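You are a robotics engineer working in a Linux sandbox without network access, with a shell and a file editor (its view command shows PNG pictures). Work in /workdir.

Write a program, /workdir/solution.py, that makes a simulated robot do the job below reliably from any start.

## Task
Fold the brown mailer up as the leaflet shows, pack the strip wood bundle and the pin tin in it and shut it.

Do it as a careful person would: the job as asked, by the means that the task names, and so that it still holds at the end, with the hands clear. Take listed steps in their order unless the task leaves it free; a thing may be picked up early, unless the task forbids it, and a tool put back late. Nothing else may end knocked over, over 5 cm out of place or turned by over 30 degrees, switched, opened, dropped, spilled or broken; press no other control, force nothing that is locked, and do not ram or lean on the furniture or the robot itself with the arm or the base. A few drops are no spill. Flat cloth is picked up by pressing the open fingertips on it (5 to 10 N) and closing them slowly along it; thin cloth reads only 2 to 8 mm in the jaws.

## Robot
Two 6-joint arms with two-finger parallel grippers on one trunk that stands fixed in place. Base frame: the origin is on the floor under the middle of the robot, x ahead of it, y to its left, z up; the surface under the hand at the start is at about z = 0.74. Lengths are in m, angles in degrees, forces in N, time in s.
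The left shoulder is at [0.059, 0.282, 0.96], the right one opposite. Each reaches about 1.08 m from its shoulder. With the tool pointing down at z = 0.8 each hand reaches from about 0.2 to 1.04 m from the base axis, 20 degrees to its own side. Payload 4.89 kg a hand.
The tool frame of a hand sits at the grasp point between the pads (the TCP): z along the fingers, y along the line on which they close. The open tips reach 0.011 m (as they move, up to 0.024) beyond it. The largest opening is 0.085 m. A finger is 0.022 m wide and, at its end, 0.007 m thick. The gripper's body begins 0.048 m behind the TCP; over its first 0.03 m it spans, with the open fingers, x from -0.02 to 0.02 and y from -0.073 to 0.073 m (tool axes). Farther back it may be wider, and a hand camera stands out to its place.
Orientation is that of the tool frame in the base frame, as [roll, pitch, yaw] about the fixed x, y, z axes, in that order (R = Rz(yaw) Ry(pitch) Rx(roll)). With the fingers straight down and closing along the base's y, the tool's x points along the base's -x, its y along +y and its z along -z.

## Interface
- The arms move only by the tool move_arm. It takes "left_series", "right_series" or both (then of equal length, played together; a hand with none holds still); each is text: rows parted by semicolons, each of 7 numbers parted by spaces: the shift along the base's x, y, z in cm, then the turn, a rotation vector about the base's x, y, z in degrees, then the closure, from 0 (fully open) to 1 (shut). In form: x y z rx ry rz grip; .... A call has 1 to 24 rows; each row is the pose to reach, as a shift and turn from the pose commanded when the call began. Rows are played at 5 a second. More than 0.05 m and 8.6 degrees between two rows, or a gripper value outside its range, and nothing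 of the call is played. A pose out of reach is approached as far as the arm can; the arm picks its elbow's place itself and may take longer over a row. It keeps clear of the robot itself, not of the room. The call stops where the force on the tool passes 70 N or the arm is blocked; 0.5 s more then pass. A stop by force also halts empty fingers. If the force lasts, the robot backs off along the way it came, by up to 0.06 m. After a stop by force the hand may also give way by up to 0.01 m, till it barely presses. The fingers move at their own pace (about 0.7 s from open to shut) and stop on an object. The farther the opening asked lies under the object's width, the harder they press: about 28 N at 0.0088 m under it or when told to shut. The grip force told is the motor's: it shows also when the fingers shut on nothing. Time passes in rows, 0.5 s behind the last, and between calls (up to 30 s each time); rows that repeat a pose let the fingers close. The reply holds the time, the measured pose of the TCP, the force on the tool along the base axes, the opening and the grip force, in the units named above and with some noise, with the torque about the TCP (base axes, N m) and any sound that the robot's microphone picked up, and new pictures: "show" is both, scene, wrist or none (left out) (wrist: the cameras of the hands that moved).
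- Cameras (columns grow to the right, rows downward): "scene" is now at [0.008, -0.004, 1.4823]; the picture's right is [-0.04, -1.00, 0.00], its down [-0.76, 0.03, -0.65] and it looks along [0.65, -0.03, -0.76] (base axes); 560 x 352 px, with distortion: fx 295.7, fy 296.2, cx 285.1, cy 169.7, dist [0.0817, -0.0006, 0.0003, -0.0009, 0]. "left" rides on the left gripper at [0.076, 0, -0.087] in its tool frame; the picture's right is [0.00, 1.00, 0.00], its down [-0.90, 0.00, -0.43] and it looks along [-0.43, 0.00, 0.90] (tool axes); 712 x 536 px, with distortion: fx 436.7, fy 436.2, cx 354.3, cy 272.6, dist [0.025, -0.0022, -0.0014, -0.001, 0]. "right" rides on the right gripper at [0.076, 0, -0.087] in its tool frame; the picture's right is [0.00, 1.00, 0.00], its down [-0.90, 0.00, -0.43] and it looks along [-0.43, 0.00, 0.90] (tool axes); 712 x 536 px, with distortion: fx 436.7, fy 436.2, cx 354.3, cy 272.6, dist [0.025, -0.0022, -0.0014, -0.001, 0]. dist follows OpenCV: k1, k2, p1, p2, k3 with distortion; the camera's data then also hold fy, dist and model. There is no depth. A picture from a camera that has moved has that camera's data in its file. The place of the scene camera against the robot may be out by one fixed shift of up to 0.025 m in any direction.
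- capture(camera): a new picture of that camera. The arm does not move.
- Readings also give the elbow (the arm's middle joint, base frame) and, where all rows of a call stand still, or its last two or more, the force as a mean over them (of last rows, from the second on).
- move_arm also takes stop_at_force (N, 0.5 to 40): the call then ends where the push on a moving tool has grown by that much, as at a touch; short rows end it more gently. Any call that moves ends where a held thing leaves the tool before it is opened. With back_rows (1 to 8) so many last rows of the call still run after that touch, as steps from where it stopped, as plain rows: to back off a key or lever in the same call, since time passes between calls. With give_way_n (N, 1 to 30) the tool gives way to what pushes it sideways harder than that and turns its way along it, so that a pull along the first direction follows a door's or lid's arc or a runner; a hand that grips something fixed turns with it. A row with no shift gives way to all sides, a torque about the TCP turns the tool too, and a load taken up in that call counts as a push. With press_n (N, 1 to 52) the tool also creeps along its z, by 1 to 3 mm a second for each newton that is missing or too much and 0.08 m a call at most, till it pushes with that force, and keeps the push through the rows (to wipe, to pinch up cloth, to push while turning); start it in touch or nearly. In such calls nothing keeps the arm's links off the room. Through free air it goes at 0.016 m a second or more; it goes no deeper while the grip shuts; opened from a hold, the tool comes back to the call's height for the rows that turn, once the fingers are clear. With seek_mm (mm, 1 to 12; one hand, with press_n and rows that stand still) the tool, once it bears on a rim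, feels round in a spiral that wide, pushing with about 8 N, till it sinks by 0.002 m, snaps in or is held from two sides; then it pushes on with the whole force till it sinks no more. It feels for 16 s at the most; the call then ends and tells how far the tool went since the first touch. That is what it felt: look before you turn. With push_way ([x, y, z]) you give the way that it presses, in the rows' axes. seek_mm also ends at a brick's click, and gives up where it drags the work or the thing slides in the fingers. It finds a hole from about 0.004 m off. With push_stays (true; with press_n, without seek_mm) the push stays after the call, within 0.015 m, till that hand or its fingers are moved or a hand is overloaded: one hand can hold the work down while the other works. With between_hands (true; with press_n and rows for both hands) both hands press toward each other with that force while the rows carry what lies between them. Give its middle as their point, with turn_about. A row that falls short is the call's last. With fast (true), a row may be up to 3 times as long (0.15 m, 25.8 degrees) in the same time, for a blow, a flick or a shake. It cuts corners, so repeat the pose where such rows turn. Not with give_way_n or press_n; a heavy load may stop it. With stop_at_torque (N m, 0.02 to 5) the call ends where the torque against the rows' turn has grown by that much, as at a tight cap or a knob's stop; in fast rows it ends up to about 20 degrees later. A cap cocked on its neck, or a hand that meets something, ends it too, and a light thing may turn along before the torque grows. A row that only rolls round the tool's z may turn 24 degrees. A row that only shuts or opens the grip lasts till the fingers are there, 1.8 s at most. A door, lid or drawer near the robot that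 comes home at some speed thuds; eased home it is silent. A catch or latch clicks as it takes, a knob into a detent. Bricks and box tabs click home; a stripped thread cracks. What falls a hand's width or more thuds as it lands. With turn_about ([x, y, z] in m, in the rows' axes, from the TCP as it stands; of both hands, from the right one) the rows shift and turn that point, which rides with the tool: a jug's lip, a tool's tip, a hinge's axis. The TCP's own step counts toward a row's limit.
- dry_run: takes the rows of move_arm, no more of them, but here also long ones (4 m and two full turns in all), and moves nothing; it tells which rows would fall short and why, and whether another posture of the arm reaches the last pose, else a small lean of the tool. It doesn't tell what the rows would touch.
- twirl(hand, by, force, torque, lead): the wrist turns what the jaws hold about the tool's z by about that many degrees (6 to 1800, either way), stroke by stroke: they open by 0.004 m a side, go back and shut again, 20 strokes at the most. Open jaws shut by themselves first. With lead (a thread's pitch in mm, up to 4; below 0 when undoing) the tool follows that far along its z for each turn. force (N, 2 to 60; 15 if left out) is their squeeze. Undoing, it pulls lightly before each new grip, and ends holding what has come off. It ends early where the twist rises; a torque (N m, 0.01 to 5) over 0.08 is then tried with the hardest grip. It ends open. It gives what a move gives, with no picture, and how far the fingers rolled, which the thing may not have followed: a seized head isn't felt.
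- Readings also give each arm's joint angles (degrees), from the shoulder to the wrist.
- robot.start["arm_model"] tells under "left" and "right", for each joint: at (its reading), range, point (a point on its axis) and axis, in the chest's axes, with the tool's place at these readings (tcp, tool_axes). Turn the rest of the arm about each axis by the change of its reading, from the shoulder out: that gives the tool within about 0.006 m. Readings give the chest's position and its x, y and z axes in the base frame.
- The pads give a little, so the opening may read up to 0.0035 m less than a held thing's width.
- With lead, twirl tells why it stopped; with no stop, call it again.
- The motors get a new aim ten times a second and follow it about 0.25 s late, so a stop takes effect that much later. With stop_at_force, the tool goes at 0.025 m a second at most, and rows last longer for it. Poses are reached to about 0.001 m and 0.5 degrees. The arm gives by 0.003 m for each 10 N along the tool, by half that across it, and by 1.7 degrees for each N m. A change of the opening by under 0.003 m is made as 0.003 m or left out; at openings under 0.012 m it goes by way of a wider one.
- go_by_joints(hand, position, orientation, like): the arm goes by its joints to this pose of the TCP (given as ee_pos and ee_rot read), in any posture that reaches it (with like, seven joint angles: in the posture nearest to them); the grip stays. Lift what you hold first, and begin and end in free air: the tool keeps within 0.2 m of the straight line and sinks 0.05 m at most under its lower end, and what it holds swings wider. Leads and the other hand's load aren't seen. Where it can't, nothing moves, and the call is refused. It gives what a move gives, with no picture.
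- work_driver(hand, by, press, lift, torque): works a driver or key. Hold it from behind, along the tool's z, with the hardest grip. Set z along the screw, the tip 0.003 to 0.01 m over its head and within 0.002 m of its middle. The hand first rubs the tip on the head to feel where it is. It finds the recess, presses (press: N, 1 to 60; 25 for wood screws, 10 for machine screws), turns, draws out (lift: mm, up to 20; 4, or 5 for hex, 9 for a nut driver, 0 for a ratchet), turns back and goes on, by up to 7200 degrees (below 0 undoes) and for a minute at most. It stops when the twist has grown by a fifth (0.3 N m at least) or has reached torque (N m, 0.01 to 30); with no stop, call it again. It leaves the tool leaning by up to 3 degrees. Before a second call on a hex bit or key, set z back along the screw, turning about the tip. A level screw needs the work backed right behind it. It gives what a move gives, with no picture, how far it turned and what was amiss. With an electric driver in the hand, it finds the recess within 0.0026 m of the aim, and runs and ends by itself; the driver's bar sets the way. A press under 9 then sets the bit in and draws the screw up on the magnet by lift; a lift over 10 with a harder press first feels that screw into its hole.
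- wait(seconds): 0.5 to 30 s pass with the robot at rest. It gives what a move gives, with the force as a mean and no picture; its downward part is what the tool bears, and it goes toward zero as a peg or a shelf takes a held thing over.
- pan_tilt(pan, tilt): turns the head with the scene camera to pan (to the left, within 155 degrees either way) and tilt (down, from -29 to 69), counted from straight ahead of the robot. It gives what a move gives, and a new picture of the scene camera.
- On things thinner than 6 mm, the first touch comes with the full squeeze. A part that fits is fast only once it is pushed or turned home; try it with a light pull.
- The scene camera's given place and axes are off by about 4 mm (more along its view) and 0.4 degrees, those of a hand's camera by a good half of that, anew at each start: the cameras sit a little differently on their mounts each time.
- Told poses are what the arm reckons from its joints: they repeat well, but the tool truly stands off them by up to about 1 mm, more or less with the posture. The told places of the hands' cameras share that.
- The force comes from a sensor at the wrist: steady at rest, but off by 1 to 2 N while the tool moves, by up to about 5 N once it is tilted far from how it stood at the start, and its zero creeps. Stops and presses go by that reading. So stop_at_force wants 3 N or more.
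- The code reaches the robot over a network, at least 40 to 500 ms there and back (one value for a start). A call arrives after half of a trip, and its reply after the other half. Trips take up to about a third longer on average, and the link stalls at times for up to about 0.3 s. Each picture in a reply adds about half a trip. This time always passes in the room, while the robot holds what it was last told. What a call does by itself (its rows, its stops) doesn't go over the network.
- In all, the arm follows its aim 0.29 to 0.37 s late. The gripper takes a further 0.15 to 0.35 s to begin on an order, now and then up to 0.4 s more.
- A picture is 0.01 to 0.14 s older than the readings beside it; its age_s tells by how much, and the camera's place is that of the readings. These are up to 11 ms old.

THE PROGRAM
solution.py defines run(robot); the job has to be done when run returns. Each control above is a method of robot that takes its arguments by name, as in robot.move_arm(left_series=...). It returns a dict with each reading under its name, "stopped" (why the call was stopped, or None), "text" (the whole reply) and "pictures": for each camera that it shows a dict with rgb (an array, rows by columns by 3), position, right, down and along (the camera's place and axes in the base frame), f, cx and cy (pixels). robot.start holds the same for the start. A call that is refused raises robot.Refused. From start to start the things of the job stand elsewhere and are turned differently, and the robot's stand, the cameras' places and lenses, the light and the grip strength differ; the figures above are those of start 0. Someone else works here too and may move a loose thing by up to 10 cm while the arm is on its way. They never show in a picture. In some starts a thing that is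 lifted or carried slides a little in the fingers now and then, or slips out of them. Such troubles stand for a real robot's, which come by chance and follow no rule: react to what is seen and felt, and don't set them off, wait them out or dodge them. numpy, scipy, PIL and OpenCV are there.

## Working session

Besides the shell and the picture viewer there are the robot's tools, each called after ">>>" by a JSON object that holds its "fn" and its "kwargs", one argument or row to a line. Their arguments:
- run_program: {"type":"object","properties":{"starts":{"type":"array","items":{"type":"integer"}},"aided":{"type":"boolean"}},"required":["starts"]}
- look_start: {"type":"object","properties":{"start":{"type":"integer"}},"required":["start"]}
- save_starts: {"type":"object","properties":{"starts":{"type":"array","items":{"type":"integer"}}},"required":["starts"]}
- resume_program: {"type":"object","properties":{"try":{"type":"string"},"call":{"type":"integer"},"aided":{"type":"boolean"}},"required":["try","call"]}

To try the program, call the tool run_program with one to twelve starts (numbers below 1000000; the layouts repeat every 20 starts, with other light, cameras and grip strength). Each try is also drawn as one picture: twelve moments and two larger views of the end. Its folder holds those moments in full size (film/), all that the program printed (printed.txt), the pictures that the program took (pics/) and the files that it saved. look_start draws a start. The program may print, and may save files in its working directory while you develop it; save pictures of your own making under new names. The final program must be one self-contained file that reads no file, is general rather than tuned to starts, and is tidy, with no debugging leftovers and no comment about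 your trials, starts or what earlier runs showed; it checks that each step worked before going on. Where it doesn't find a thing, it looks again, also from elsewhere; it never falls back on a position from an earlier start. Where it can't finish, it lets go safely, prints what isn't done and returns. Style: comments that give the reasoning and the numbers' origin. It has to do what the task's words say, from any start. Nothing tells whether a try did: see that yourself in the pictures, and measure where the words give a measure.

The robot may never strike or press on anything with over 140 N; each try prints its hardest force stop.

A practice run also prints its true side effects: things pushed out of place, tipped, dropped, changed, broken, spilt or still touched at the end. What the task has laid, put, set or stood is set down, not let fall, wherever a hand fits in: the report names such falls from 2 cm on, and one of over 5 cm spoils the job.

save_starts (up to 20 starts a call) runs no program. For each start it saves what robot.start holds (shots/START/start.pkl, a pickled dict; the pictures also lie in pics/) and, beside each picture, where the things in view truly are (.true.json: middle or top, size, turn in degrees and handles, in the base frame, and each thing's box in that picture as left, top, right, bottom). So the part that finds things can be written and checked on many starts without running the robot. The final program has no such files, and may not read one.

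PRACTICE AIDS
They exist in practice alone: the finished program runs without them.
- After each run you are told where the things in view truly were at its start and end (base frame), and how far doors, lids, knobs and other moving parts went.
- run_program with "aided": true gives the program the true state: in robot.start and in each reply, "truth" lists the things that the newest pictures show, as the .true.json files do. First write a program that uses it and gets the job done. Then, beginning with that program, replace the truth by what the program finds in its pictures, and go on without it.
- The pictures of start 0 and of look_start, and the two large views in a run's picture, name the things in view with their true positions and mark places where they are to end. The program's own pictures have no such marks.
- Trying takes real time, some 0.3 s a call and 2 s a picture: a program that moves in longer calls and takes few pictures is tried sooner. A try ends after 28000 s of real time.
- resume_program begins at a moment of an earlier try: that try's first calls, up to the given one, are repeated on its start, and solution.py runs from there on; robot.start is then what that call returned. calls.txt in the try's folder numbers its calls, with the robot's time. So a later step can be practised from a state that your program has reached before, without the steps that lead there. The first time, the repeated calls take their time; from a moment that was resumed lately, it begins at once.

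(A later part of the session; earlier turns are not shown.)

```bash
cd /workdir; cat dev/core.py dev/dbg.py dev/model.py
```

```text
import math
import re

import cv2
import numpy as np
from scipy.spatial.transform import Rotation as Rot

HANDS = ("left", "right")
X, Y, Z = np.eye(3)


def sin(deg): return math.sin(math.radians(deg))
def cos(deg): return math.cos(math.radians(deg))
def vec(*v): return np.array(v, float)
def unit(v): return np.asarray(v, float) / np.linalg.norm(v)
def rot(axis, deg): return cv2.Rodrigues(unit(axis) * math.radians(deg))[0]
def other(hand): return HANDS[hand == "left"]
def side_of(hand): return -1 if hand == "left" else 1


def tool(camera, lean=None, deg=0.0):
    """Tool axes: fingers down with the camera toward `camera`, then the wrist leant toward `lean`."""
    x = unit(camera)
    R = np.column_stack([x, np.cross(-Z, x), -Z])
    return R if lean is None else rot(np.cross(Z, lean), deg) @ R


def reach(opening):
    return 23.8 - 57 * (0.9943 - math.sqrt(1 - (opening / 114 - 0.106) ** 2))


class Frame:
    """A frame on the bench, lengths in mm."""
    def __init__(self, origin, yaw):
        self.o, self.yaw, self.R = np.array(origin, float), yaw, rot(Z, yaw)
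    def out(self, q): return self.o + np.asarray(q, float) @ self.R.T
    def into(self, p): return (np.asarray(p, float) - self.o) @ self.R
    def pose(self, q, R, opening=0.0, at=None):
        """Waypoint that has the tool's point `at` (default: between the finger ends) at q."""
        at = vec(0, 0, reach(opening)) if at is None else np.asarray(at, float)
        return self.out(q) - self.R @ R @ at, self.R @ R, opening


class Arms:
    def __init__(self, robot):
        self.robot = robot
        self.last = robot.start
        self.aim = {h: self.pose(h) for h in HANDS}
        self.opening = {h: min(85.0, self.gap(h)) for h in HANDS}
        self.carrying = False

    def pose(self, h):
        return 1000 * vec(*self.last[h + "_ee_pos"]), Rot.from_euler("xyz", self.last[h + "_ee_rot"], degrees=True).as_matrix()

    def point(self, h, at=None):
        p, R = self.pose(h)
        return p + R @ (vec(0, 0, reach(self.opening[h])) if at is None else np.asarray(at, float))

    def force(self, h): return vec(*self.last[h + "_contact_force"])
    def gap(self, h): return 1000 * self.last[h + "_opening"]
    def here(self, h, opening=None): return (*self.aim[h], self.opening[h] if opening is None else opening)
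    def shifted(self, h, by): return (self.aim[h][0] + by, self.aim[h][1], self.opening[h])

    def rows(self, h, path, step, turn):
        p, R = self.aim[h]
        rows = []
        for q, S, opening in path:
            rv = Rot.from_matrix(S @ R.T).as_rotvec()
            n = max(1, math.ceil(np.linalg.norm(q - p) / step - 1e-6), math.ceil(math.degrees(np.linalg.norm(rv)) / turn - 1e-6))
            rows += [(p + (q - p) * i / n, Rot.from_rotvec(rv * i / n).as_matrix() @ R, opening) for i in range(1, n + 1)]
            p, R = q, S
        return rows

    def play(self, plans, free, options):
        """One call of move_arm. Returns why it stopped, if it did."""
        series = {}
        for h, rows in plans.items():
            p0, R0 = self.aim[h]
            series[h + "_series"] = ";".join(
                " ".join("%.4f" % v for v in (*(p - p0) / 10, *Rot.from_matrix(R @ R0.T).as_rotvec(degrees=True), 1 - o / 85))
                for p, R, o in rows)
        self.last = self.robot.move_arm(**series, **options)
        stopped = self.last["stopped"] or ("out of reach" if "out of reach" in self.last["text"] else None)
        DEBUG_call(self, stopped, options, plans)
        for h, rows in plans.items():
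            start = self.aim[h][0]
            p, R, self.opening[h] = rows[-1]
            now, turned = self.pose(h)
            if stopped and "row's line" in stopped and np.linalg.norm(p - start) > 0:
                way = unit(p - start)
                p = start + way * np.dot(now - start, way)
            elif stopped:
                p, R = now, turned
            elif "press_n" in options:
                way = vec(*options["push_way"])
                give = 0.15 + 0.15 * np.dot(way, R[:, 2]) ** 2
                p = p + way * (np.dot(now - p, way) - give * np.dot(self.force(h), way))
            elif free:
                p, R = (p + now) / 2, Rot.from_rotvec(Rot.from_matrix(turned @ R.T).as_rotvec() / 2).as_matrix() @ R
            self.aim[h] = p, R
        return stopped

    def move(self, paths, step=40.0, turn=8.0, free=False, **options):
        while True:
            plans = {h: self.rows(h, path, step, turn) for h, path in paths.items()}
            n = max(len(rows) for rows in plans.values())
            plans = {h: rows + rows[-1:] * (n - len(rows)) for h, rows in plans.items()}
            done = min(n, 24)
            stopped = self.play({h: rows[:done] for h, rows in plans.items()}, free and done == n, options)
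            if stopped and "left the tool" in stopped and not self.carrying:
                row = re.search(r"row (\d+)", stopped)
                done, stopped = (int(row.group(1)) if row else done) - 1, None
            if stopped or done == n:
                return stopped
            crept = {h: self.aim[h][0] - rows[done - 1][0] if "press_n" in options and done else 0 for h, rows in plans.items()}
            paths = {h: [(p + crept[h], R, opening) for p, R, opening in rows[done:]] for h, rows in plans.items()}

    def go(self, h, path, **options):
        return self.move({h: path}, **options)

    def touch(self, h, way, most, force=3.0):
        stopped = self.go(h, [self.shifted(h, unit(way) * most)], step=1.5, stop_at_force=force)
        return stopped is not None

    def press(self, h, way, force, rows=4, **options):
        return self.go(h, [self.here(h)] * rows, press_n=force, push_way=[float(v) for v in unit(way)], **options)

import json, pickle
TRACE = []
def DEBUG_call(A, stopped, options, plans):
    KNOWN.update(truth(A.last))
    if stopped and "limit" in stopped: raise SystemExit("FORCE STOP " + stopped[:90])
    if stopped and "stop_at_force" not in options: both("STOP", stopped[:75])
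    for l in A.last["text"].split("\n"):
        k = l.split(":")[0]
        if not (k.startswith(("left", "right", "time_s", "chest", "head", "stopped", "pictures", "truth", "stops so"))) and l.strip(): both("  TXT", l[:140])
        elif "short" in l: both("  TXT", l[:150])

def truth(r):
    t = r.get("truth", [])
    t = t.get("things", []) if isinstance(t, dict) else t
    return {x["name"].replace("brown mailer ", ""): x for x in t}

def short(n): return "".join(w[0] for w in n.split()).upper() if n != "lid" else "LID"
KNOWN = {}
def snap(A, cam, tag="", quiet=False):
    r = A.robot.capture(camera=cam)
    T = truth(r); KNOWN.update(T)
    s = " ".join("%s=%.0f" % (short(n), t["now"]) for n, t in sorted(T.items()) if "now" in t and abs(t["now"]) > 0.6)
    if "brown mailer" in T: s += " | %s %s t%s" % (T["brown mailer"]["centre"], T["brown mailer"]["yaw"], T["brown mailer"]["tilt"])
    if not quiet: print("  SNAP", tag, cam, s)
    return r

def true_frame():
    m = KNOWN["brown mailer"]
    return Frame([1000 * m["centre"][0], 1000 * m["centre"][1], 740], m["yaw"])

def hinges(r, only=None):
    return " ".join("%s=%.0f" % (short(n), t["now"]) for n, t in sorted(truth(r).items()) if "now" in t and abs(t["now"]) > 0.6 and (only is None or any(o in n for o in only)))
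WATCH = None
def rep(A, B, h, tag="", at=None):
    log("%5.0f %-7s" % (A.last["time_s"], tag), h[0], "%.1f %.1f %.1f" % tuple(B.into(A.point(h, at))), "F %.1f %.1f %.1f" % tuple(A.force(h) @ B.R), hinges(A.last, WATCH))

def log(*a):
    with open("log.txt", "a") as f: print(*a, file=f)
def both(*a):
    print(*a); log(*a)


# ---------------------------------------------------------------- the mailer
# Box frame: origin under the middle of the base, u to the right, v toward the lid, z up.
U, V = X, Y
HALF = 1.4      # half the card's thickness; the creases lie in its middle


def blank():
    """name: (parent, point on its crease, way outward, outline), all as the blank lies flat."""
    def whole(half):
        return half + [(-u, v) for u, v in reversed(half)]
    panels = {
        "base": (None, None, None, whole([(95.5, -51.5), (95.5, 51.5)])),
        "front": ("base", (0, -51.5), (0, -1), whole([(92.5, -112.3), (92.5, -51.5)])),
        "back": ("base", (0, 51.5), (0, 1), whole([(92.5, 51.5), (92.5, 112.3)])),
        "lid": ("back", (0, 112.3), (0, 1), whole([(84.5, 112.3), (84.5, 211.5)])),
        "flap": ("lid", (0, 211.5), (0, 1), whole([(80, 211.5), (80, 244.5), (73.5, 260), (58, 266.5)]))}
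    for hand in HANDS:
        s = side_of(hand)
        parts = {
            "outer": ("base", 95.5, 0, [(95.5, -53), (156.5, -53), (156.5, 53), (95.5, 53)]),
            "top": (hand + " outer", 156.5, 0, [(156.5, -49), (163.5, -49), (163.5, 49), (156.5, 49)]),
            "inner": (hand + " top", 163.5, 0, [(163.5, -49), (222.5, -46), (222.5, 46), (163.5, 49)]),
            "front ear": ("front", 92.5, -51.5, [(92.5, -110), (115, -110), (140, -94), (140, -54), (92.5, -54)]),
            "back ear": ("back", 92.5, 51.5, [(92.5, 54), (140, 54), (140, 94), (115, 110), (92.5, 110)]),
            "wing": ("lid", 84.5, 112.3, [(84.5, 114), (104, 120), (119.5, 132), (136.5, 159), (136.5, 187), (84.5, 205)])}
        for name, (parent, u, v, outline) in parts.items():
            panels[hand + " " + name] = (parent, (s * u, v), (s, 0), [(s * a, b) for a, b in outline[::s]])
    return panels


PANELS = blank()


def placed(angles):
    """Each panel's (R, t) that takes its flat points to the box frame."""
    poses = {}
    for name, (parent, point, out, _) in PANELS.items():
        if parent is None:
            poses[name] = np.eye(3), np.zeros(3)
        else:
            R, t = poses[parent]
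            S, p = rot((out[1], -out[0], 0), angles.get(name, 0.0)), vec(*point, HALF)
            poses[name] = R @ S, t + R @ (p - S @ p)
    return poses


def crease(name, angles):
    """A point on the panel's crease, the way outward along the panel, and the way it folds (its inner normal)."""
    R, t = placed(angles)[name]
    _, point, out, _ = PANELS[name]
    return t + R @ vec(*point, HALF), R @ vec(*out, 0), R[:, 2]


def prism(outline, height):
    return vec(*[(u, v, z) for u, v in outline for z in (0, height)])


SLABS = {name: prism(outline, 2 * HALF) for name, (_, _, _, outline) in PANELS.items()}
HINGES = list(PANELS)[1:]


def slabs(box, angles):
    """The corners of each panel, in the base frame."""
    return [box.out(SLABS[name] @ R.T + t) for name, (R, t) in placed(angles).items()]
```

```bash
cd /workdir; cat dev/job.py
```

```text
# ---------------------------------------------------------------- folding
def corners(opening, fingers=(-1, 1)):
    """Corners of the finger ends in tool axes, counted from the middle between them."""
    g = opening / 2
    return vec(*[(x, s * y, z) for x in (-11, 11) for s in fingers for y, z in ((g, 0), (g + 6.5, 0), (g + 12.5, -5))])


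class Edge:
    """A free edge of the flat blank by which the panel `name` is raised, with the fingers' insides at a and b."""

    def __init__(self, name, a, b, camera):
        self.hinge, self.out, _ = crease(name, {})
        a, b = vec(*a, HALF), vec(*b, HALF)
        self.middle, self.along, self.gap = (a + b) / 2, unit(a - b), np.linalg.norm(a - b)
        self.normal = self.outward(self.along)
        self.length = np.dot(self.middle - self.hinge, self.out) / np.dot(self.normal, self.out)
        self.camera = camera
        self.at = vec(-11 * camera, 0, reach(self.gap))

    def outward(self, along):
        normal = unit(np.cross(along, Z))
        return normal * np.sign(np.dot(normal, self.out))

    def turn(self, angle):
        return rot(np.cross(self.out, Z), angle)

    def axes(self, angle, lean):
        along = self.turn(angle) @ self.along
        normal = self.outward(along)
        up = unit(Z - along * along[2])
        x, z = self.camera * (normal * cos(lean) - up * sin(lean)), -(up * cos(lean) + normal * sin(lean))
        return np.column_stack([x, np.cross(z, x), z])

    def behind(self, box, angle, depth, lean):
        """Waypoint with the fingers' flat sides against the outer face of the panel, `depth` short of its edge."""
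        S, R = self.turn(angle), self.axes(angle, lean)
        down = R[:, 2] if np.dot(R[:, 2], S[:, 2]) < 0 else -S @ self.normal
        return box.pose(self.hinge + S @ (self.middle - self.hinge - HALF * Z) + depth * down, R, self.gap, self.at)


class Thing:
    def __init__(self, name, hand, length, width, height):
        self.name, self.hand, self.length, self.width, self.height = name, hand, length, width, height
        self.frame = None


BASE = Frame((0, 0, 0), 0)
SQUARE = -90
CAMERA = (76, 0, -87)


class Job:
    def __init__(self, robot):
        self.arms = Arms(robot)
        self.box = None
        self.angles = {}
        self.bundle, self.tin = Thing("strip wood bundle", "left", 130, 36, 17), Thing("pin tin", "right", 50, 50, 18)

    # -- getting about
    def headroom(self):
        """A height at which the finger ends pass over the mailer as it now stands."""
        tops = [(vec(*[(u, v, HALF) for u, v in PANELS[name][3]]) @ R.T + t)[:, 2].max() for name, (R, t) in placed(self.angles).items()]
        return self.box.o[2] + max(*tops, 62) + 35

    def rise(self, h):
        A = self.arms
        gain = self.headroom() - A.point(h)[2]
        return [A.shifted(h, gain * Z)] if gain > 0 else [A.here(h)]

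    def travel(self, h, *path):
        """Over everything on the bench to a place above the first waypoint, then along the waypoints."""
        p, R, opening = path[0]
        above = vec(p[0], p[1], max(p[2], self.headroom() + 20)), R, opening
        return self.arms.go(h, self.rise(h) + [above, *path], free=True)

    def park(self, *hands, camera=(290, -60, 400), toward=(0, 40), tilt=16):
        """The hands wait high beside the mailer, open, their cameras on it."""
        desk, paths = Frame(self.box.o, SQUARE), {}
        for h in hands:
            place = vec(*camera) * [side_of(h), 1, 1]
            back = unit(vec(place[0] - side_of(h) * toward[0], place[1] - toward[1], 0))
            paths[h] = self.rise(h) + [desk.pose(place, tool(back, back, tilt), 85, CAMERA)]
        self.arms.move(paths, free=True)

    def hold(self, h, u, v, R, force=25, z=None, opening=0):
        A, B = self.arms, self.box
        foot = vec(u, v, z or 2 * HALF - (corners(0) @ R.T)[:, 2].min())
        self.travel(h, B.pose(foot + 40 * Z if z else foot + 90 * Z, R, opening), B.pose(foot + 7 * Z, R, opening))
        A.touch(h, -Z, 12, 4)
        A.press(h, -Z, force, push_stays=True)
        rep(A, B, h, "hold")

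    def let_go(self, h):
        """The working hand leaves, then the one that holds."""
        self.park(h)
        self.park(other(h))

    def get_under(self, h, edge, rise, steps, push):
        A, B = self.arms, self.box
        R0, gap, out, along = edge.axes(0, 0), edge.gap, edge.normal, edge.along
        half = gap / 2 + 6.5
        lead = math.degrees(2.2 / (2 * half)) * np.cross(out, along)[2]
        most = math.degrees(math.asin(0.9 * rise / (2 * half)))

        def pose(q, roll, yaw, at):
            return B.pose(q, rot(Z, yaw * lead) @ rot(np.cross(along, Z), roll * most) @ R0, gap, at)

        def arc(z):
            return z * Z + (math.sqrt(edge.length ** 2 - z ** 2) + HALF * z / edge.length - edge.length) * out

        q, at = edge.middle * [1, 1, 0] + half * along, edge.at + R0.T @ (half * along)
        self.travel(h, *[pose(q + 7 * out + z * Z, 0, 1, at) for z in (60, 5)])
        floor = B.into(A.point(h, at))[2] + 0.5 if A.touch(h, -Z, 8) else 0.0
        q = q + floor * Z
        A.go(h, [pose(q + 7 * out, 0, 1, at)])
        way = -B.R @ out
        if not A.touch(h, way, 14, 3):
            return None
        A.press(h, way, push, 6)
        log("floor %.1f" % floor); rep(A, B, h, "edge", at)
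        q = q + out * np.dot(B.into(A.aim[h][0] + A.aim[h][1] @ at) - q, out)
        path, height, k = [], 0.0, 1
        for _ in range(steps):
            path += [pose(q + arc(height + t * rise) - arc(height), k * t, k, at) for t in np.linspace(0.2, 1, 5)]
            q, height = q + arc(height + rise) - arc(height), height + rise
            path += [pose(q, k, k * t, at) for t in (0.5, 0)]
            at = at + R0.T @ (2 * half * (Z * math.tan(math.radians(most)) - k * along))
            q, k = B.into(path[-1][0] + path[-1][1] @ at), -k
            path += [pose(q, -k * roll, k * yaw, at) for roll, yaw in ((1, 0.5), (1, 1), (0.67, 1), (0.33, 1), (0, 1))]
        A.go(h, path + [pose(q, 0, 0, at)] * 4, press_n=push, push_way=list(way))
        angle, depth = math.degrees(math.asin(height / edge.length)), edge.at[2] - at[2]
        offset = A.aim[h][0] - edge.behind(B, angle, depth, 0)[0] - 0.22 * push * way
        rep(A, B, h, "walked", edge.at); log("   angle %.1f depth %.1f offset" % (angle, depth), (offset @ B.R).round(1))
        return angle, depth, offset

    def against(self, name, angles, shift, radius, R):
        """Waypoint with the shut fingers' ends against a panel's outer face, `radius` from its crease."""
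        point, out, inward = crease(name, {**self.angles, **angles})
        return self.box.pose(point + shift + radius * out - (HALF + (corners(0) @ R.T @ inward).max()) * inward, R)

    def spot(self, name, u, v):
        """Where a point of the flat blank now is, in the box frame."""
        R, t = placed(self.angles)[name]
        return t + R @ vec(u, v, HALF)

    def front_wall(self, h):
        A, B, s = self.arms, self.box, side_of(h)
        self.hold(other(h), 8 * s, 22, rot(V, -25 * s) @ tool(-V, V, 10), 38)
        edge = Edge("front", (57 * s, -112.3), (27 * s, -112.3), 1)

        def at(angle, depth=7, offset=0):
            p, R, opening = edge.behind(B, angle, np.interp(angle, (10, 40, 70, 120), (depth, 7, 12, 7)), np.interp(angle, (60, 110), (0, 12)))
            return p + offset * np.interp(angle, (50, 100), (1, 0)) + B.R @ U * s * np.interp(angle, (40, 120), (0, 20)), R, opening

        start, *grip = self.angles.get("front", 0) - 15,
        if start > 20:
            self.travel(h, at(start))
        else:
            start, *grip = self.get_under(h, edge, 6, 2, 9)
        A.go(h, [at(a, *grip) for a in np.arange(start + 4, 40, 4)]); rep(A, B, h, "40")
        A.go(h, [at(a, *grip) for a in np.arange(43, 167, 7)] + [at(167)]); rep(A, B, h, "167")
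        A.press(h, B.R @ crease("front", {"front": 160})[2], 28, 6)
        rep(A, self.box, h, "folded")
        A.go(h, [at(a) for a in range(155, 60, -12)])
        self.angles["front"] = 87

    def hold_for_back(self, h):
        self.hold(h, 0, -18, tool(-V, -V, 15), 38)

    def lift_back(self, h):
        A, B, s = self.arms, self.box, side_of(h)
        edge = Edge("back", (100 * s, 199.6), (126.5 * s, 190.5), -1)
        start, depth, offset = self.get_under(h, edge, 11, 2, 8)

        def at(angle):
            p, R, opening = edge.behind(B, angle, depth + np.interp(angle, (12, 40, 80), (0, -4, 0)), 0)
            k = np.interp(angle, (32, 58), (0, 1))
            S = rot(B.R @ V, 14 * k * s)
            return p + (R - S @ R) @ edge.at + offset * np.interp(angle, (50, 100), (1, 0)) + B.R @ vec(7 * k * s, 0, -3 * k), S @ R, opening

        A.go(h, [at(a) for a in np.arange(start + 2, 21, 2)]); rep(A, B, h, "20", edge.at)
        A.go(h, [at(a) for a in np.arange(23, 45, 3)]); rep(A, B, h, "44", edge.at)
        A.go(h, [at(a) for a in np.arange(50, 107, 7)]); rep(A, B, h, "106", edge.at)
        A.go(h, [at(a) for a in range(96, 30, -12)]); rep(A, B, h, "40", edge.at)
        A.go(h, [A.shifted(h, B.R @ U * 45 * s)]); rep(A, B, h, "off", edge.at)
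        self.angles.update(back=44, lid=1)

    def back_wall(self, h):
        A, B, s = self.arms, self.box, side_of(h)

        def axes(lean):
            return rot(V, 22 * s) @ tool(s * U, V, lean)

        def at(angle):
            return self.against("back", {"back": angle}, 25 * s * U, 51, axes(np.interp(angle, (40, 110), (38, 46))))

        def free(v, z, lean):
            return B.pose(vec(25 * s, v, z), axes(lean))

        end = self.spot("flap", 0, 266.5)
        start = max(30, self.angles["back"] - 15)
        self.travel(h, free(min(end[1] + 72, 285), 60, 0))
        rep(A, B, h, "down")
        A.go(h, [free(150, 20, 25), at(start)], step=15); rep(A, B, h, "corner")
        A.go(h, [at(a) for a in np.arange(start + 6, 100, 7)]); rep(A, B, h, "100")
        A.go(h, [at(a) for a in np.arange(105, 168, 6)] + [at(168)]); rep(A, B, h, "168")
        A.press(h, B.R @ crease("back", {"back": 160})[2], 32, 8)
        rep(A, B, h, "folded"); rep(A, B, other(h), "holder")
        A.go(h, [at(a) for a in range(155, 60, -12)] + [free(160, 20, 25), free(250, 50, 0)], step=20)
        self.angles.update(back=87, lid=-40)

    def hold_inside(self, h, u=48):
        s = side_of(h)
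        self.hold(h, u * s, -4, tool(s * U, s * U, 12))

    def ear(self, h, wall):
        A, B, s = self.arms, self.box, side_of(h)
        name, k = "%s %s ear" % (h, wall), 1 if wall == "front" else -1
        shift = 17 * crease(wall, self.angles)[1]

        def axes(angle):
            return rot(Z, k * s * np.interp(angle, (0, 160), (-5, 15))) @ tool(-V, s * U, np.interp(angle, (0, 90), (42 if k > 0 else 52, 42)))

        def at(angle):
            return self.against(name, {name: angle}, shift, 33, axes(angle))

        rest = self.angles.get(name, 0)
        start = max(rest - 30, 5)
        point, out, _ = crease(name, self.angles)
        first = at(start) if rest > 35 else B.pose(point + shift + 47.5 * out - 12 * s * U - k * (20 + max(rest, 0)) * V, axes(0))
        self.travel(h, backed(first, 70), first); rep(A, B, h, "at ear")
        A.go(h, [at(a) for a in np.arange(start, 166, 11)] + [at(166)] * 2, step=12)
        rep(A, B, h, "folded")
        A.go(h, [at(a) for a in range(150, 50, -15)] + [backed(at(55), 70)]); rep(A, B, h, "left")
        self.angles[name] = 88

    def hold_ears(self, h):
        A, B, s = self.arms, self.box, side_of(h)

        def at(v, above=-1.5):
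            return B.pose(vec(96 * s, 0, 59.9 - 0.64 * max(29 - v, 0) + above), tool(s * U), 2 * v - 13)

        self.travel(h, at(33, 40), at(33, 8))
        A.touch(h, -Z, 12, 3); rep(A, B, h, "on ears")
        A.go(h, [at(v) for v in np.arange(31.4, 23, -1.6)]); rep(A, B, h, "half")
        A.go(h, [at(v) for v in np.arange(21.8, 13, -1.6)]); rep(A, B, h, "shut")
        A.press(h, -Z, 8, 6, push_stays=True); rep(A, B, h, "held")
        self.angles.update(front=90, back=90)

    def lift_side(self, h):
        A, B, s = self.arms, self.box, side_of(h)
        edge = Edge(h + " outer", (222.5 * s, -20), (222.5 * s, 20), 1)
        start, depth, offset = self.get_under(h, edge, 11, 2, 5)

        def at(angle):
            p, R, opening = edge.behind(B, angle, np.interp(angle, (start, 40, 80), (depth, 12, 20)), np.interp(angle, (start, 18, 55, 90), (0, 30, 30, 15)))
            return p + offset * np.interp(angle, (50, 100), (1, 0)), R, opening

        A.go(h, [at(a) for a in np.arange(start + 2, 21, 2)]); rep(A, B, h, "20", edge.at)
        A.go(h, [at(a) for a in np.arange(23, 45, 3)]); rep(A, B, h, "44", edge.at)
        A.go(h, [at(a) for a in np.arange(50, 93, 6)]); rep(A, B, h, "92", edge.at)
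        A.go(h, [at(a) for a in range(80, 15, -10)]); rep(A, B, h, "20", edge.at)
        self.angles.update({h + " outer": 40, h + " top": 3, h + " inner": 3})

    def roll_side(self, h):
        A, B, s = self.arms, self.box, side_of(h)
        R, out = tool(-V), s * U

        def at(outer, roll):
            top = min(roll / 2 + max(roll - 60, 0) / 2, 90)
            point, along, inward = crease(h + " inner", {h + " outer": outer, h + " top": top, h + " inner": roll - top})
            if outer + roll < 90:
                pad = point + 59 * along - 16 * Z + 15 * out
            else:
                ends = vec((0, 0, 0), (-6.5 * s, 0, 0), (-12.5 * s, 0, 5))
                pad = point + np.interp(roll, (90, 156), (42, 54)) * along - (HALF + (ends @ inward).max()) * inward
            opening = 64 if roll <= 90 else 96.9 + np.interp(roll, (90, 125, 180), (14, 2, 0)) - s * pad[0]
            return B.pose(pad * [1, 0, 1] + opening / 2 * out - 6 * V, R, opening)

        outer, roll = self.angles[h + " outer"], self.angles[h + " top"] + self.angles[h + " inner"]
        end = self.spot(h + " inner", 222.5 * s, 0)
        self.travel(h, B.pose(end + 58 * out - 20 * Z - 6 * V, R, 64)); rep(A, B, h, "start")
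        A.go(h, [at(outer + (90 - outer) * k, roll + (40 - roll) * k) for k in np.linspace(0, 1, 12)], step=12); rep(A, B, h, "up")
        A.go(h, [at(90, roll) for roll in range(50, 91, 8)]); rep(A, B, h, "90")
        A.go(h, [at(90, roll) for roll in range(96, 133, 6)]); rep(A, B, h, "132")
        A.go(h, [at(90, roll) for roll in range(138, 157, 6)]); rep(A, B, h, "156")

        def pinch(opening, z=10):
            return B.pose(vec(s * (96.9 - max(opening, 10) / 2), -6, z), R, opening)

        A.go(h, [pinch(o) for o in (27, 23.5, 20, 16.5, 13, 13)]); rep(A, B, h, "13")
        A.go(h, [pinch(0)] * 2); rep(A, B, h, "pinch"); log(A.gap(h), A.last[h + "_finger_force"])
        A.press(h, -Z, 48, 8); rep(A, B, h, "drag")
        A.go(h, [pinch(0, 5)] + [B.pose(vec(92 * s, -6, z), R, 24) for z in (5, 5, 80)] + [B.pose(vec(85 * s, -6, z), R) for z in (80, 71)], free=True)
        A.touch(h, -Z, 12); rep(A, B, h, "touch")
        A.press(h, -Z, 12, 6); rep(A, B, h, "seated")
        self.angles.update({h + " outer": 90, h + " top": 90, h + " inner": 90})

    def wing(self, h):
        A, B, s = self.arms, self.box, side_of(h)
        name = h + " wing"
        up = crease("lid", self.angles)[1]
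        tilt = rot(U, -0.8 * math.degrees(math.atan2(up[1], up[2])))

        def at(angle):
            return self.against(name, {name: angle}, 40 * up, 32, tilt @ rot(Z, -s * np.interp(angle, (0, 160), (-12, 12))) @ tool(-V, s * U, 45))

        start = self.angles.get(name, 0) - 25
        self.travel(h, backed(at(start), 70), at(start)); rep(A, B, h, "at wing")
        A.go(h, [at(a) for a in np.arange(start + 10, 90, 11)], step=12); rep(A, B, h, "90")
        A.go(h, [at(a) for a in np.arange(95, 180, 11)] + [at(180)] * 2, step=12)
        rep(A, B, h, "folded")
        A.go(h, [at(a) for a in range(165, 50, -15)] + [backed(at(55), 70)]); rep(A, B, h, "left")
        self.angles[name] = 88

    def hold_front(self, h):
        s = side_of(h)
        self.hold(h, 45 * s, -54, tool(-V, -V, 22), 25, 62, 45)

    def hold_side(self, h):
        s = side_of(h)
        self.hold(h, 101.5 * s, 0, tool(s * U, s * U, 10), 35, 63, 60)

    def flap(self, h, most=115):
        A, B, s = self.arms, self.box, side_of(h)

        def at(lid, fold):
            return self.against("flap", {"lid": lid, "flap": fold}, 30 * s * U, np.interp(fold, (0, 60), (46, 40)), tool(-V, s * U, 35))

        lid = self.angles["lid"]
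        self.travel(h, at(lid - 12, 0)); rep(A, B, h, "behind")
        A.go(h, [at(a, 0) for a in np.arange(lid - 5, 21, 5)] + [at(21, 0)]); rep(A, B, h, "stop")
        A.go(h, [at(21, f) for f in np.arange(8, 61, 8)]); rep(A, B, h, "56")
        A.go(h, [at(21, f) for f in np.linspace(64, most, 8)] + [at(21, most)]); rep(A, B, h, "folded")
        A.go(h, [at(21, f) for f in np.linspace(most, 30, 8)] + [at(10, 20)]); rep(A, B, h, "left")
        self.angles.update(lid=5, flap=58)

    def wings_in(self, h):
        A, B, s = self.arms, self.box, side_of(h)
        gap = 58

        def drive(lid, lean=45, back=0, up=0):
            ridge = crease("flap", {**self.angles, "lid": lid})[0]
            R = rot(Z, -20 * s) @ tool(-V, s * U, lean)
            upper = vec(0, s * gap / 2, reach(gap)) * [1, np.sign(-R[0, 1]), 1]
            return B.pose(ridge + (41 + back) * s * U + (1 + up + back) * Z, R, gap, upper)

        def poke(lid, back=0):
            point, out, _ = crease("lid", {**self.angles, "lid": lid})
            inward = crease("lid", {**self.angles, "lid": lid})[2]
            return B.pose(point + 58 * out + 27 * inward - (90 + back) * s * U, rot(Z, 20 * s) @ tool(-V, -s * U, 45))

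        lid = self.angles["lid"]
        A.move({h: self.rise(h) + [drive(lid, back=80), drive(lid, back=25)], other(h): self.rise(other(h)) + [backed(poke(lid, 25), 110), poke(lid, 25)]}, free=True)
        A.move({h: [drive(lid, up=6)], other(h): [poke(lid, 3)]}, step=5); rep(A, B, h, "near")
        for lids in ([lid] * 2, np.linspace(lid, 18, 6), np.linspace(21, 36, 6)):
            A.move({h: [drive(a) for a in lids], other(h): [poke(a) for a in lids]}); rep(A, B, h, "%.0f" % lids[-1])
        A.move({h: [drive(40)], other(h): [poke(36, 30), backed(poke(36, 30), 60)]}); rep(A, B, h, "40")
        A.go(h, [drive(a, np.interp(a, (40, 70), (45, 12))) for a in range(44, 81, 4)]); rep(A, B, h, "80")
        A.go(h, [drive(a, 12, up=6) for a in range(70, 20, -8)] + [drive(22, 12, up=30)]); rep(A, B, h, "left")
        self.angles.update({"lid": 42, "left wing": 88, "right wing": 88})

    def tuck(self, h):
        A, B, s = self.arms, self.box, side_of(h)

        def on(name, radius, lid, fold):
            point, out, inward = crease(name, {**self.angles, "lid": lid, "flap": fold})
            return point + radius * out - HALF * inward

        def astride(rear, front, up=0):
            y = s * unit(front - rear)
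            R = np.column_stack([s * U, y, np.cross(s * U, y)])
            return B.pose((rear + front) / 2 + 8 * s * U + up * Z, R, np.linalg.norm(front - rear))

        def at(lid, fold, up=0):
            return astride(on("lid", 70, lid, 0), on("flap", 30, lid, fold), up)

        def free(lid, up=0):
            rear = on("lid", 70, lid, 0)
            return astride(rear, vec(0, -66, max(rear[2] - 10, min(rear[2], 76))), up)

        lid, fold = self.angles["lid"], self.angles["flap"]
        self.travel(h, at(lid, fold, 10)); rep(A, B, h, "over")
        A.go(h, [at(a, fold) for a in np.linspace(lid, 50, 4)]); rep(A, B, h, "50")
        for folds in (np.linspace(fold, 84, 7), np.linspace(88, 119, 8)):
            A.go(h, [at(50, f) for f in folds]); rep(A, B, h, "%.0f" % folds[-1])
        A.go(h, [at(a, 119) for a in np.arange(52, 67, 2)]); rep(A, B, h, "66")
        A.go(h, [at(66, 106), free(67)]); rep(A, B, h, "free")
        A.go(h, [free(a) for a in range(70, 89, 3)]); rep(A, B, h, "88")
        A.press(h, -Z, 12, 8); rep(A, B, h, "home")
        A.go(h, [free(a, 3) for a in range(90, 60, -4)]); rep(A, B, h, "left")

    def square(self, h):
        A, B, goal = self.arms, self.box, self.station
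        R, foot = tool(side_of(h) * U), vec(0, -51.5, 28)
        self.travel(h, B.pose(foot + 50 * Z, R, 56), B.pose(foot, R, 56))
        A.go(h, [B.pose(foot, R)] * 2)
        rep(A, B, h, "pinched %.1f" % A.gap(h))
        turn = (goal.yaw - B.yaw + 180) % 360 - 180
        path = [Frame(B.o + k * (goal.o - B.o), B.yaw + k * turn).pose(foot + 1.5 * Z, R) for k in np.linspace(0, 1, 7)]
        A.go(h, path + [goal.pose(foot, R)] + [goal.pose(foot, R, 40)] * 2, step=15, turn=5)
        self.box = goal
        rep(A, goal, h, "squared")

    def take(self, h, thing, camera):
        A = self.arms
        along = thing.frame.R[:, 0] * np.sign(np.dot(thing.frame.R[:, 0], camera)) if thing.length > thing.width else camera

        def at(z, opening):
            return BASE.pose(thing.frame.o + z * Z, tool(along), opening, (0, 0, reach(thing.width)))

        wide = min(thing.width + 32, 85)
        self.travel(h, at(75, wide))
        self.hover(h, thing)
        A.go(h, [at(24, wide)])
        if A.go(h, [at(2.5, wide)], step=5, stop_at_force=6):
            return False
        A.go(h, [at(2.5, thing.width - 6)] * 2)
        rep(A, self.box, h, "grip %.1f %.0f" % (A.gap(h), A.last[h + "_finger_force"]))
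        return abs(A.gap(h) - thing.width + 1) < 4

    def carry(self, h, thing, places, camera):
        A = self.arms
        at = (0, 0, reach(thing.width) + 2.5)
        R = A.aim[h][1]
        path = [BASE.pose(p, tool(camera) if i and camera is not None else R, A.opening[h], at) for i, p in enumerate(places)]
        A.carrying = True
        stopped = A.go(h, path, step=25)
        rep(A, self.box, h, "over %.1f" % A.gap(h))
        held = not stopped and A.gap(h) > thing.width - 4.5 and A.touch(h, -Z, 20, 3)
        rep(A, self.box, h, "down %.1f" % A.gap(h))
        A.carrying = False
        A.go(h, [A.here(h, thing.width + 8)] * 2)
        return held

    def set_aside(self, thing):
        h, s = thing.hand, side_of(thing.hand)
        desk = Frame(self.station.o, SQUARE)
        goal = desk.out(vec(s * (300 + thing.length / 2), np.clip(desk.into(thing.frame.o)[1], 0, 120), 0))
        if self.take(h, thing, unit(desk.R @ vec(s, -1, 0))):
            self.carry(h, thing, [thing.frame.o + 9 * Z, goal + 9 * Z], None)
        self.park(h)

    def pack(self, thing, v, camera):
        h, B = thing.hand, self.box
        if self.take(h, thing, camera):
            start = B.into(thing.frame.o)
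            beside = vec(np.sign(start[0]) * (120 + thing.length / 2 + 30), v, 0)
            self.carry(h, thing, [B.out(p) for p in (start + 12 * Z, beside + 12 * Z, beside + 78 * Z, vec(0, v, 78), vec(0, v, 14))], camera)

    def push_back(self, h):
        A, B = self.arms, self.box

        def at(v, z):
            return B.pose(vec(0, v, z), tool(-V), 60)

        self.travel(h, at(-31, 30))
        A.go(h, [at(-31, 7)], step=5, stop_at_force=5)
        A.go(h, [at(1, 7), at(1, 7), at(-6, 7)], step=6)
        rep(A, B, h, "pushed")


def backed(waypoint, by):
    """The waypoint, drawn back along the fingers."""
    p, R, opening = waypoint
    return p - by * R[:, 2], R, opening
```

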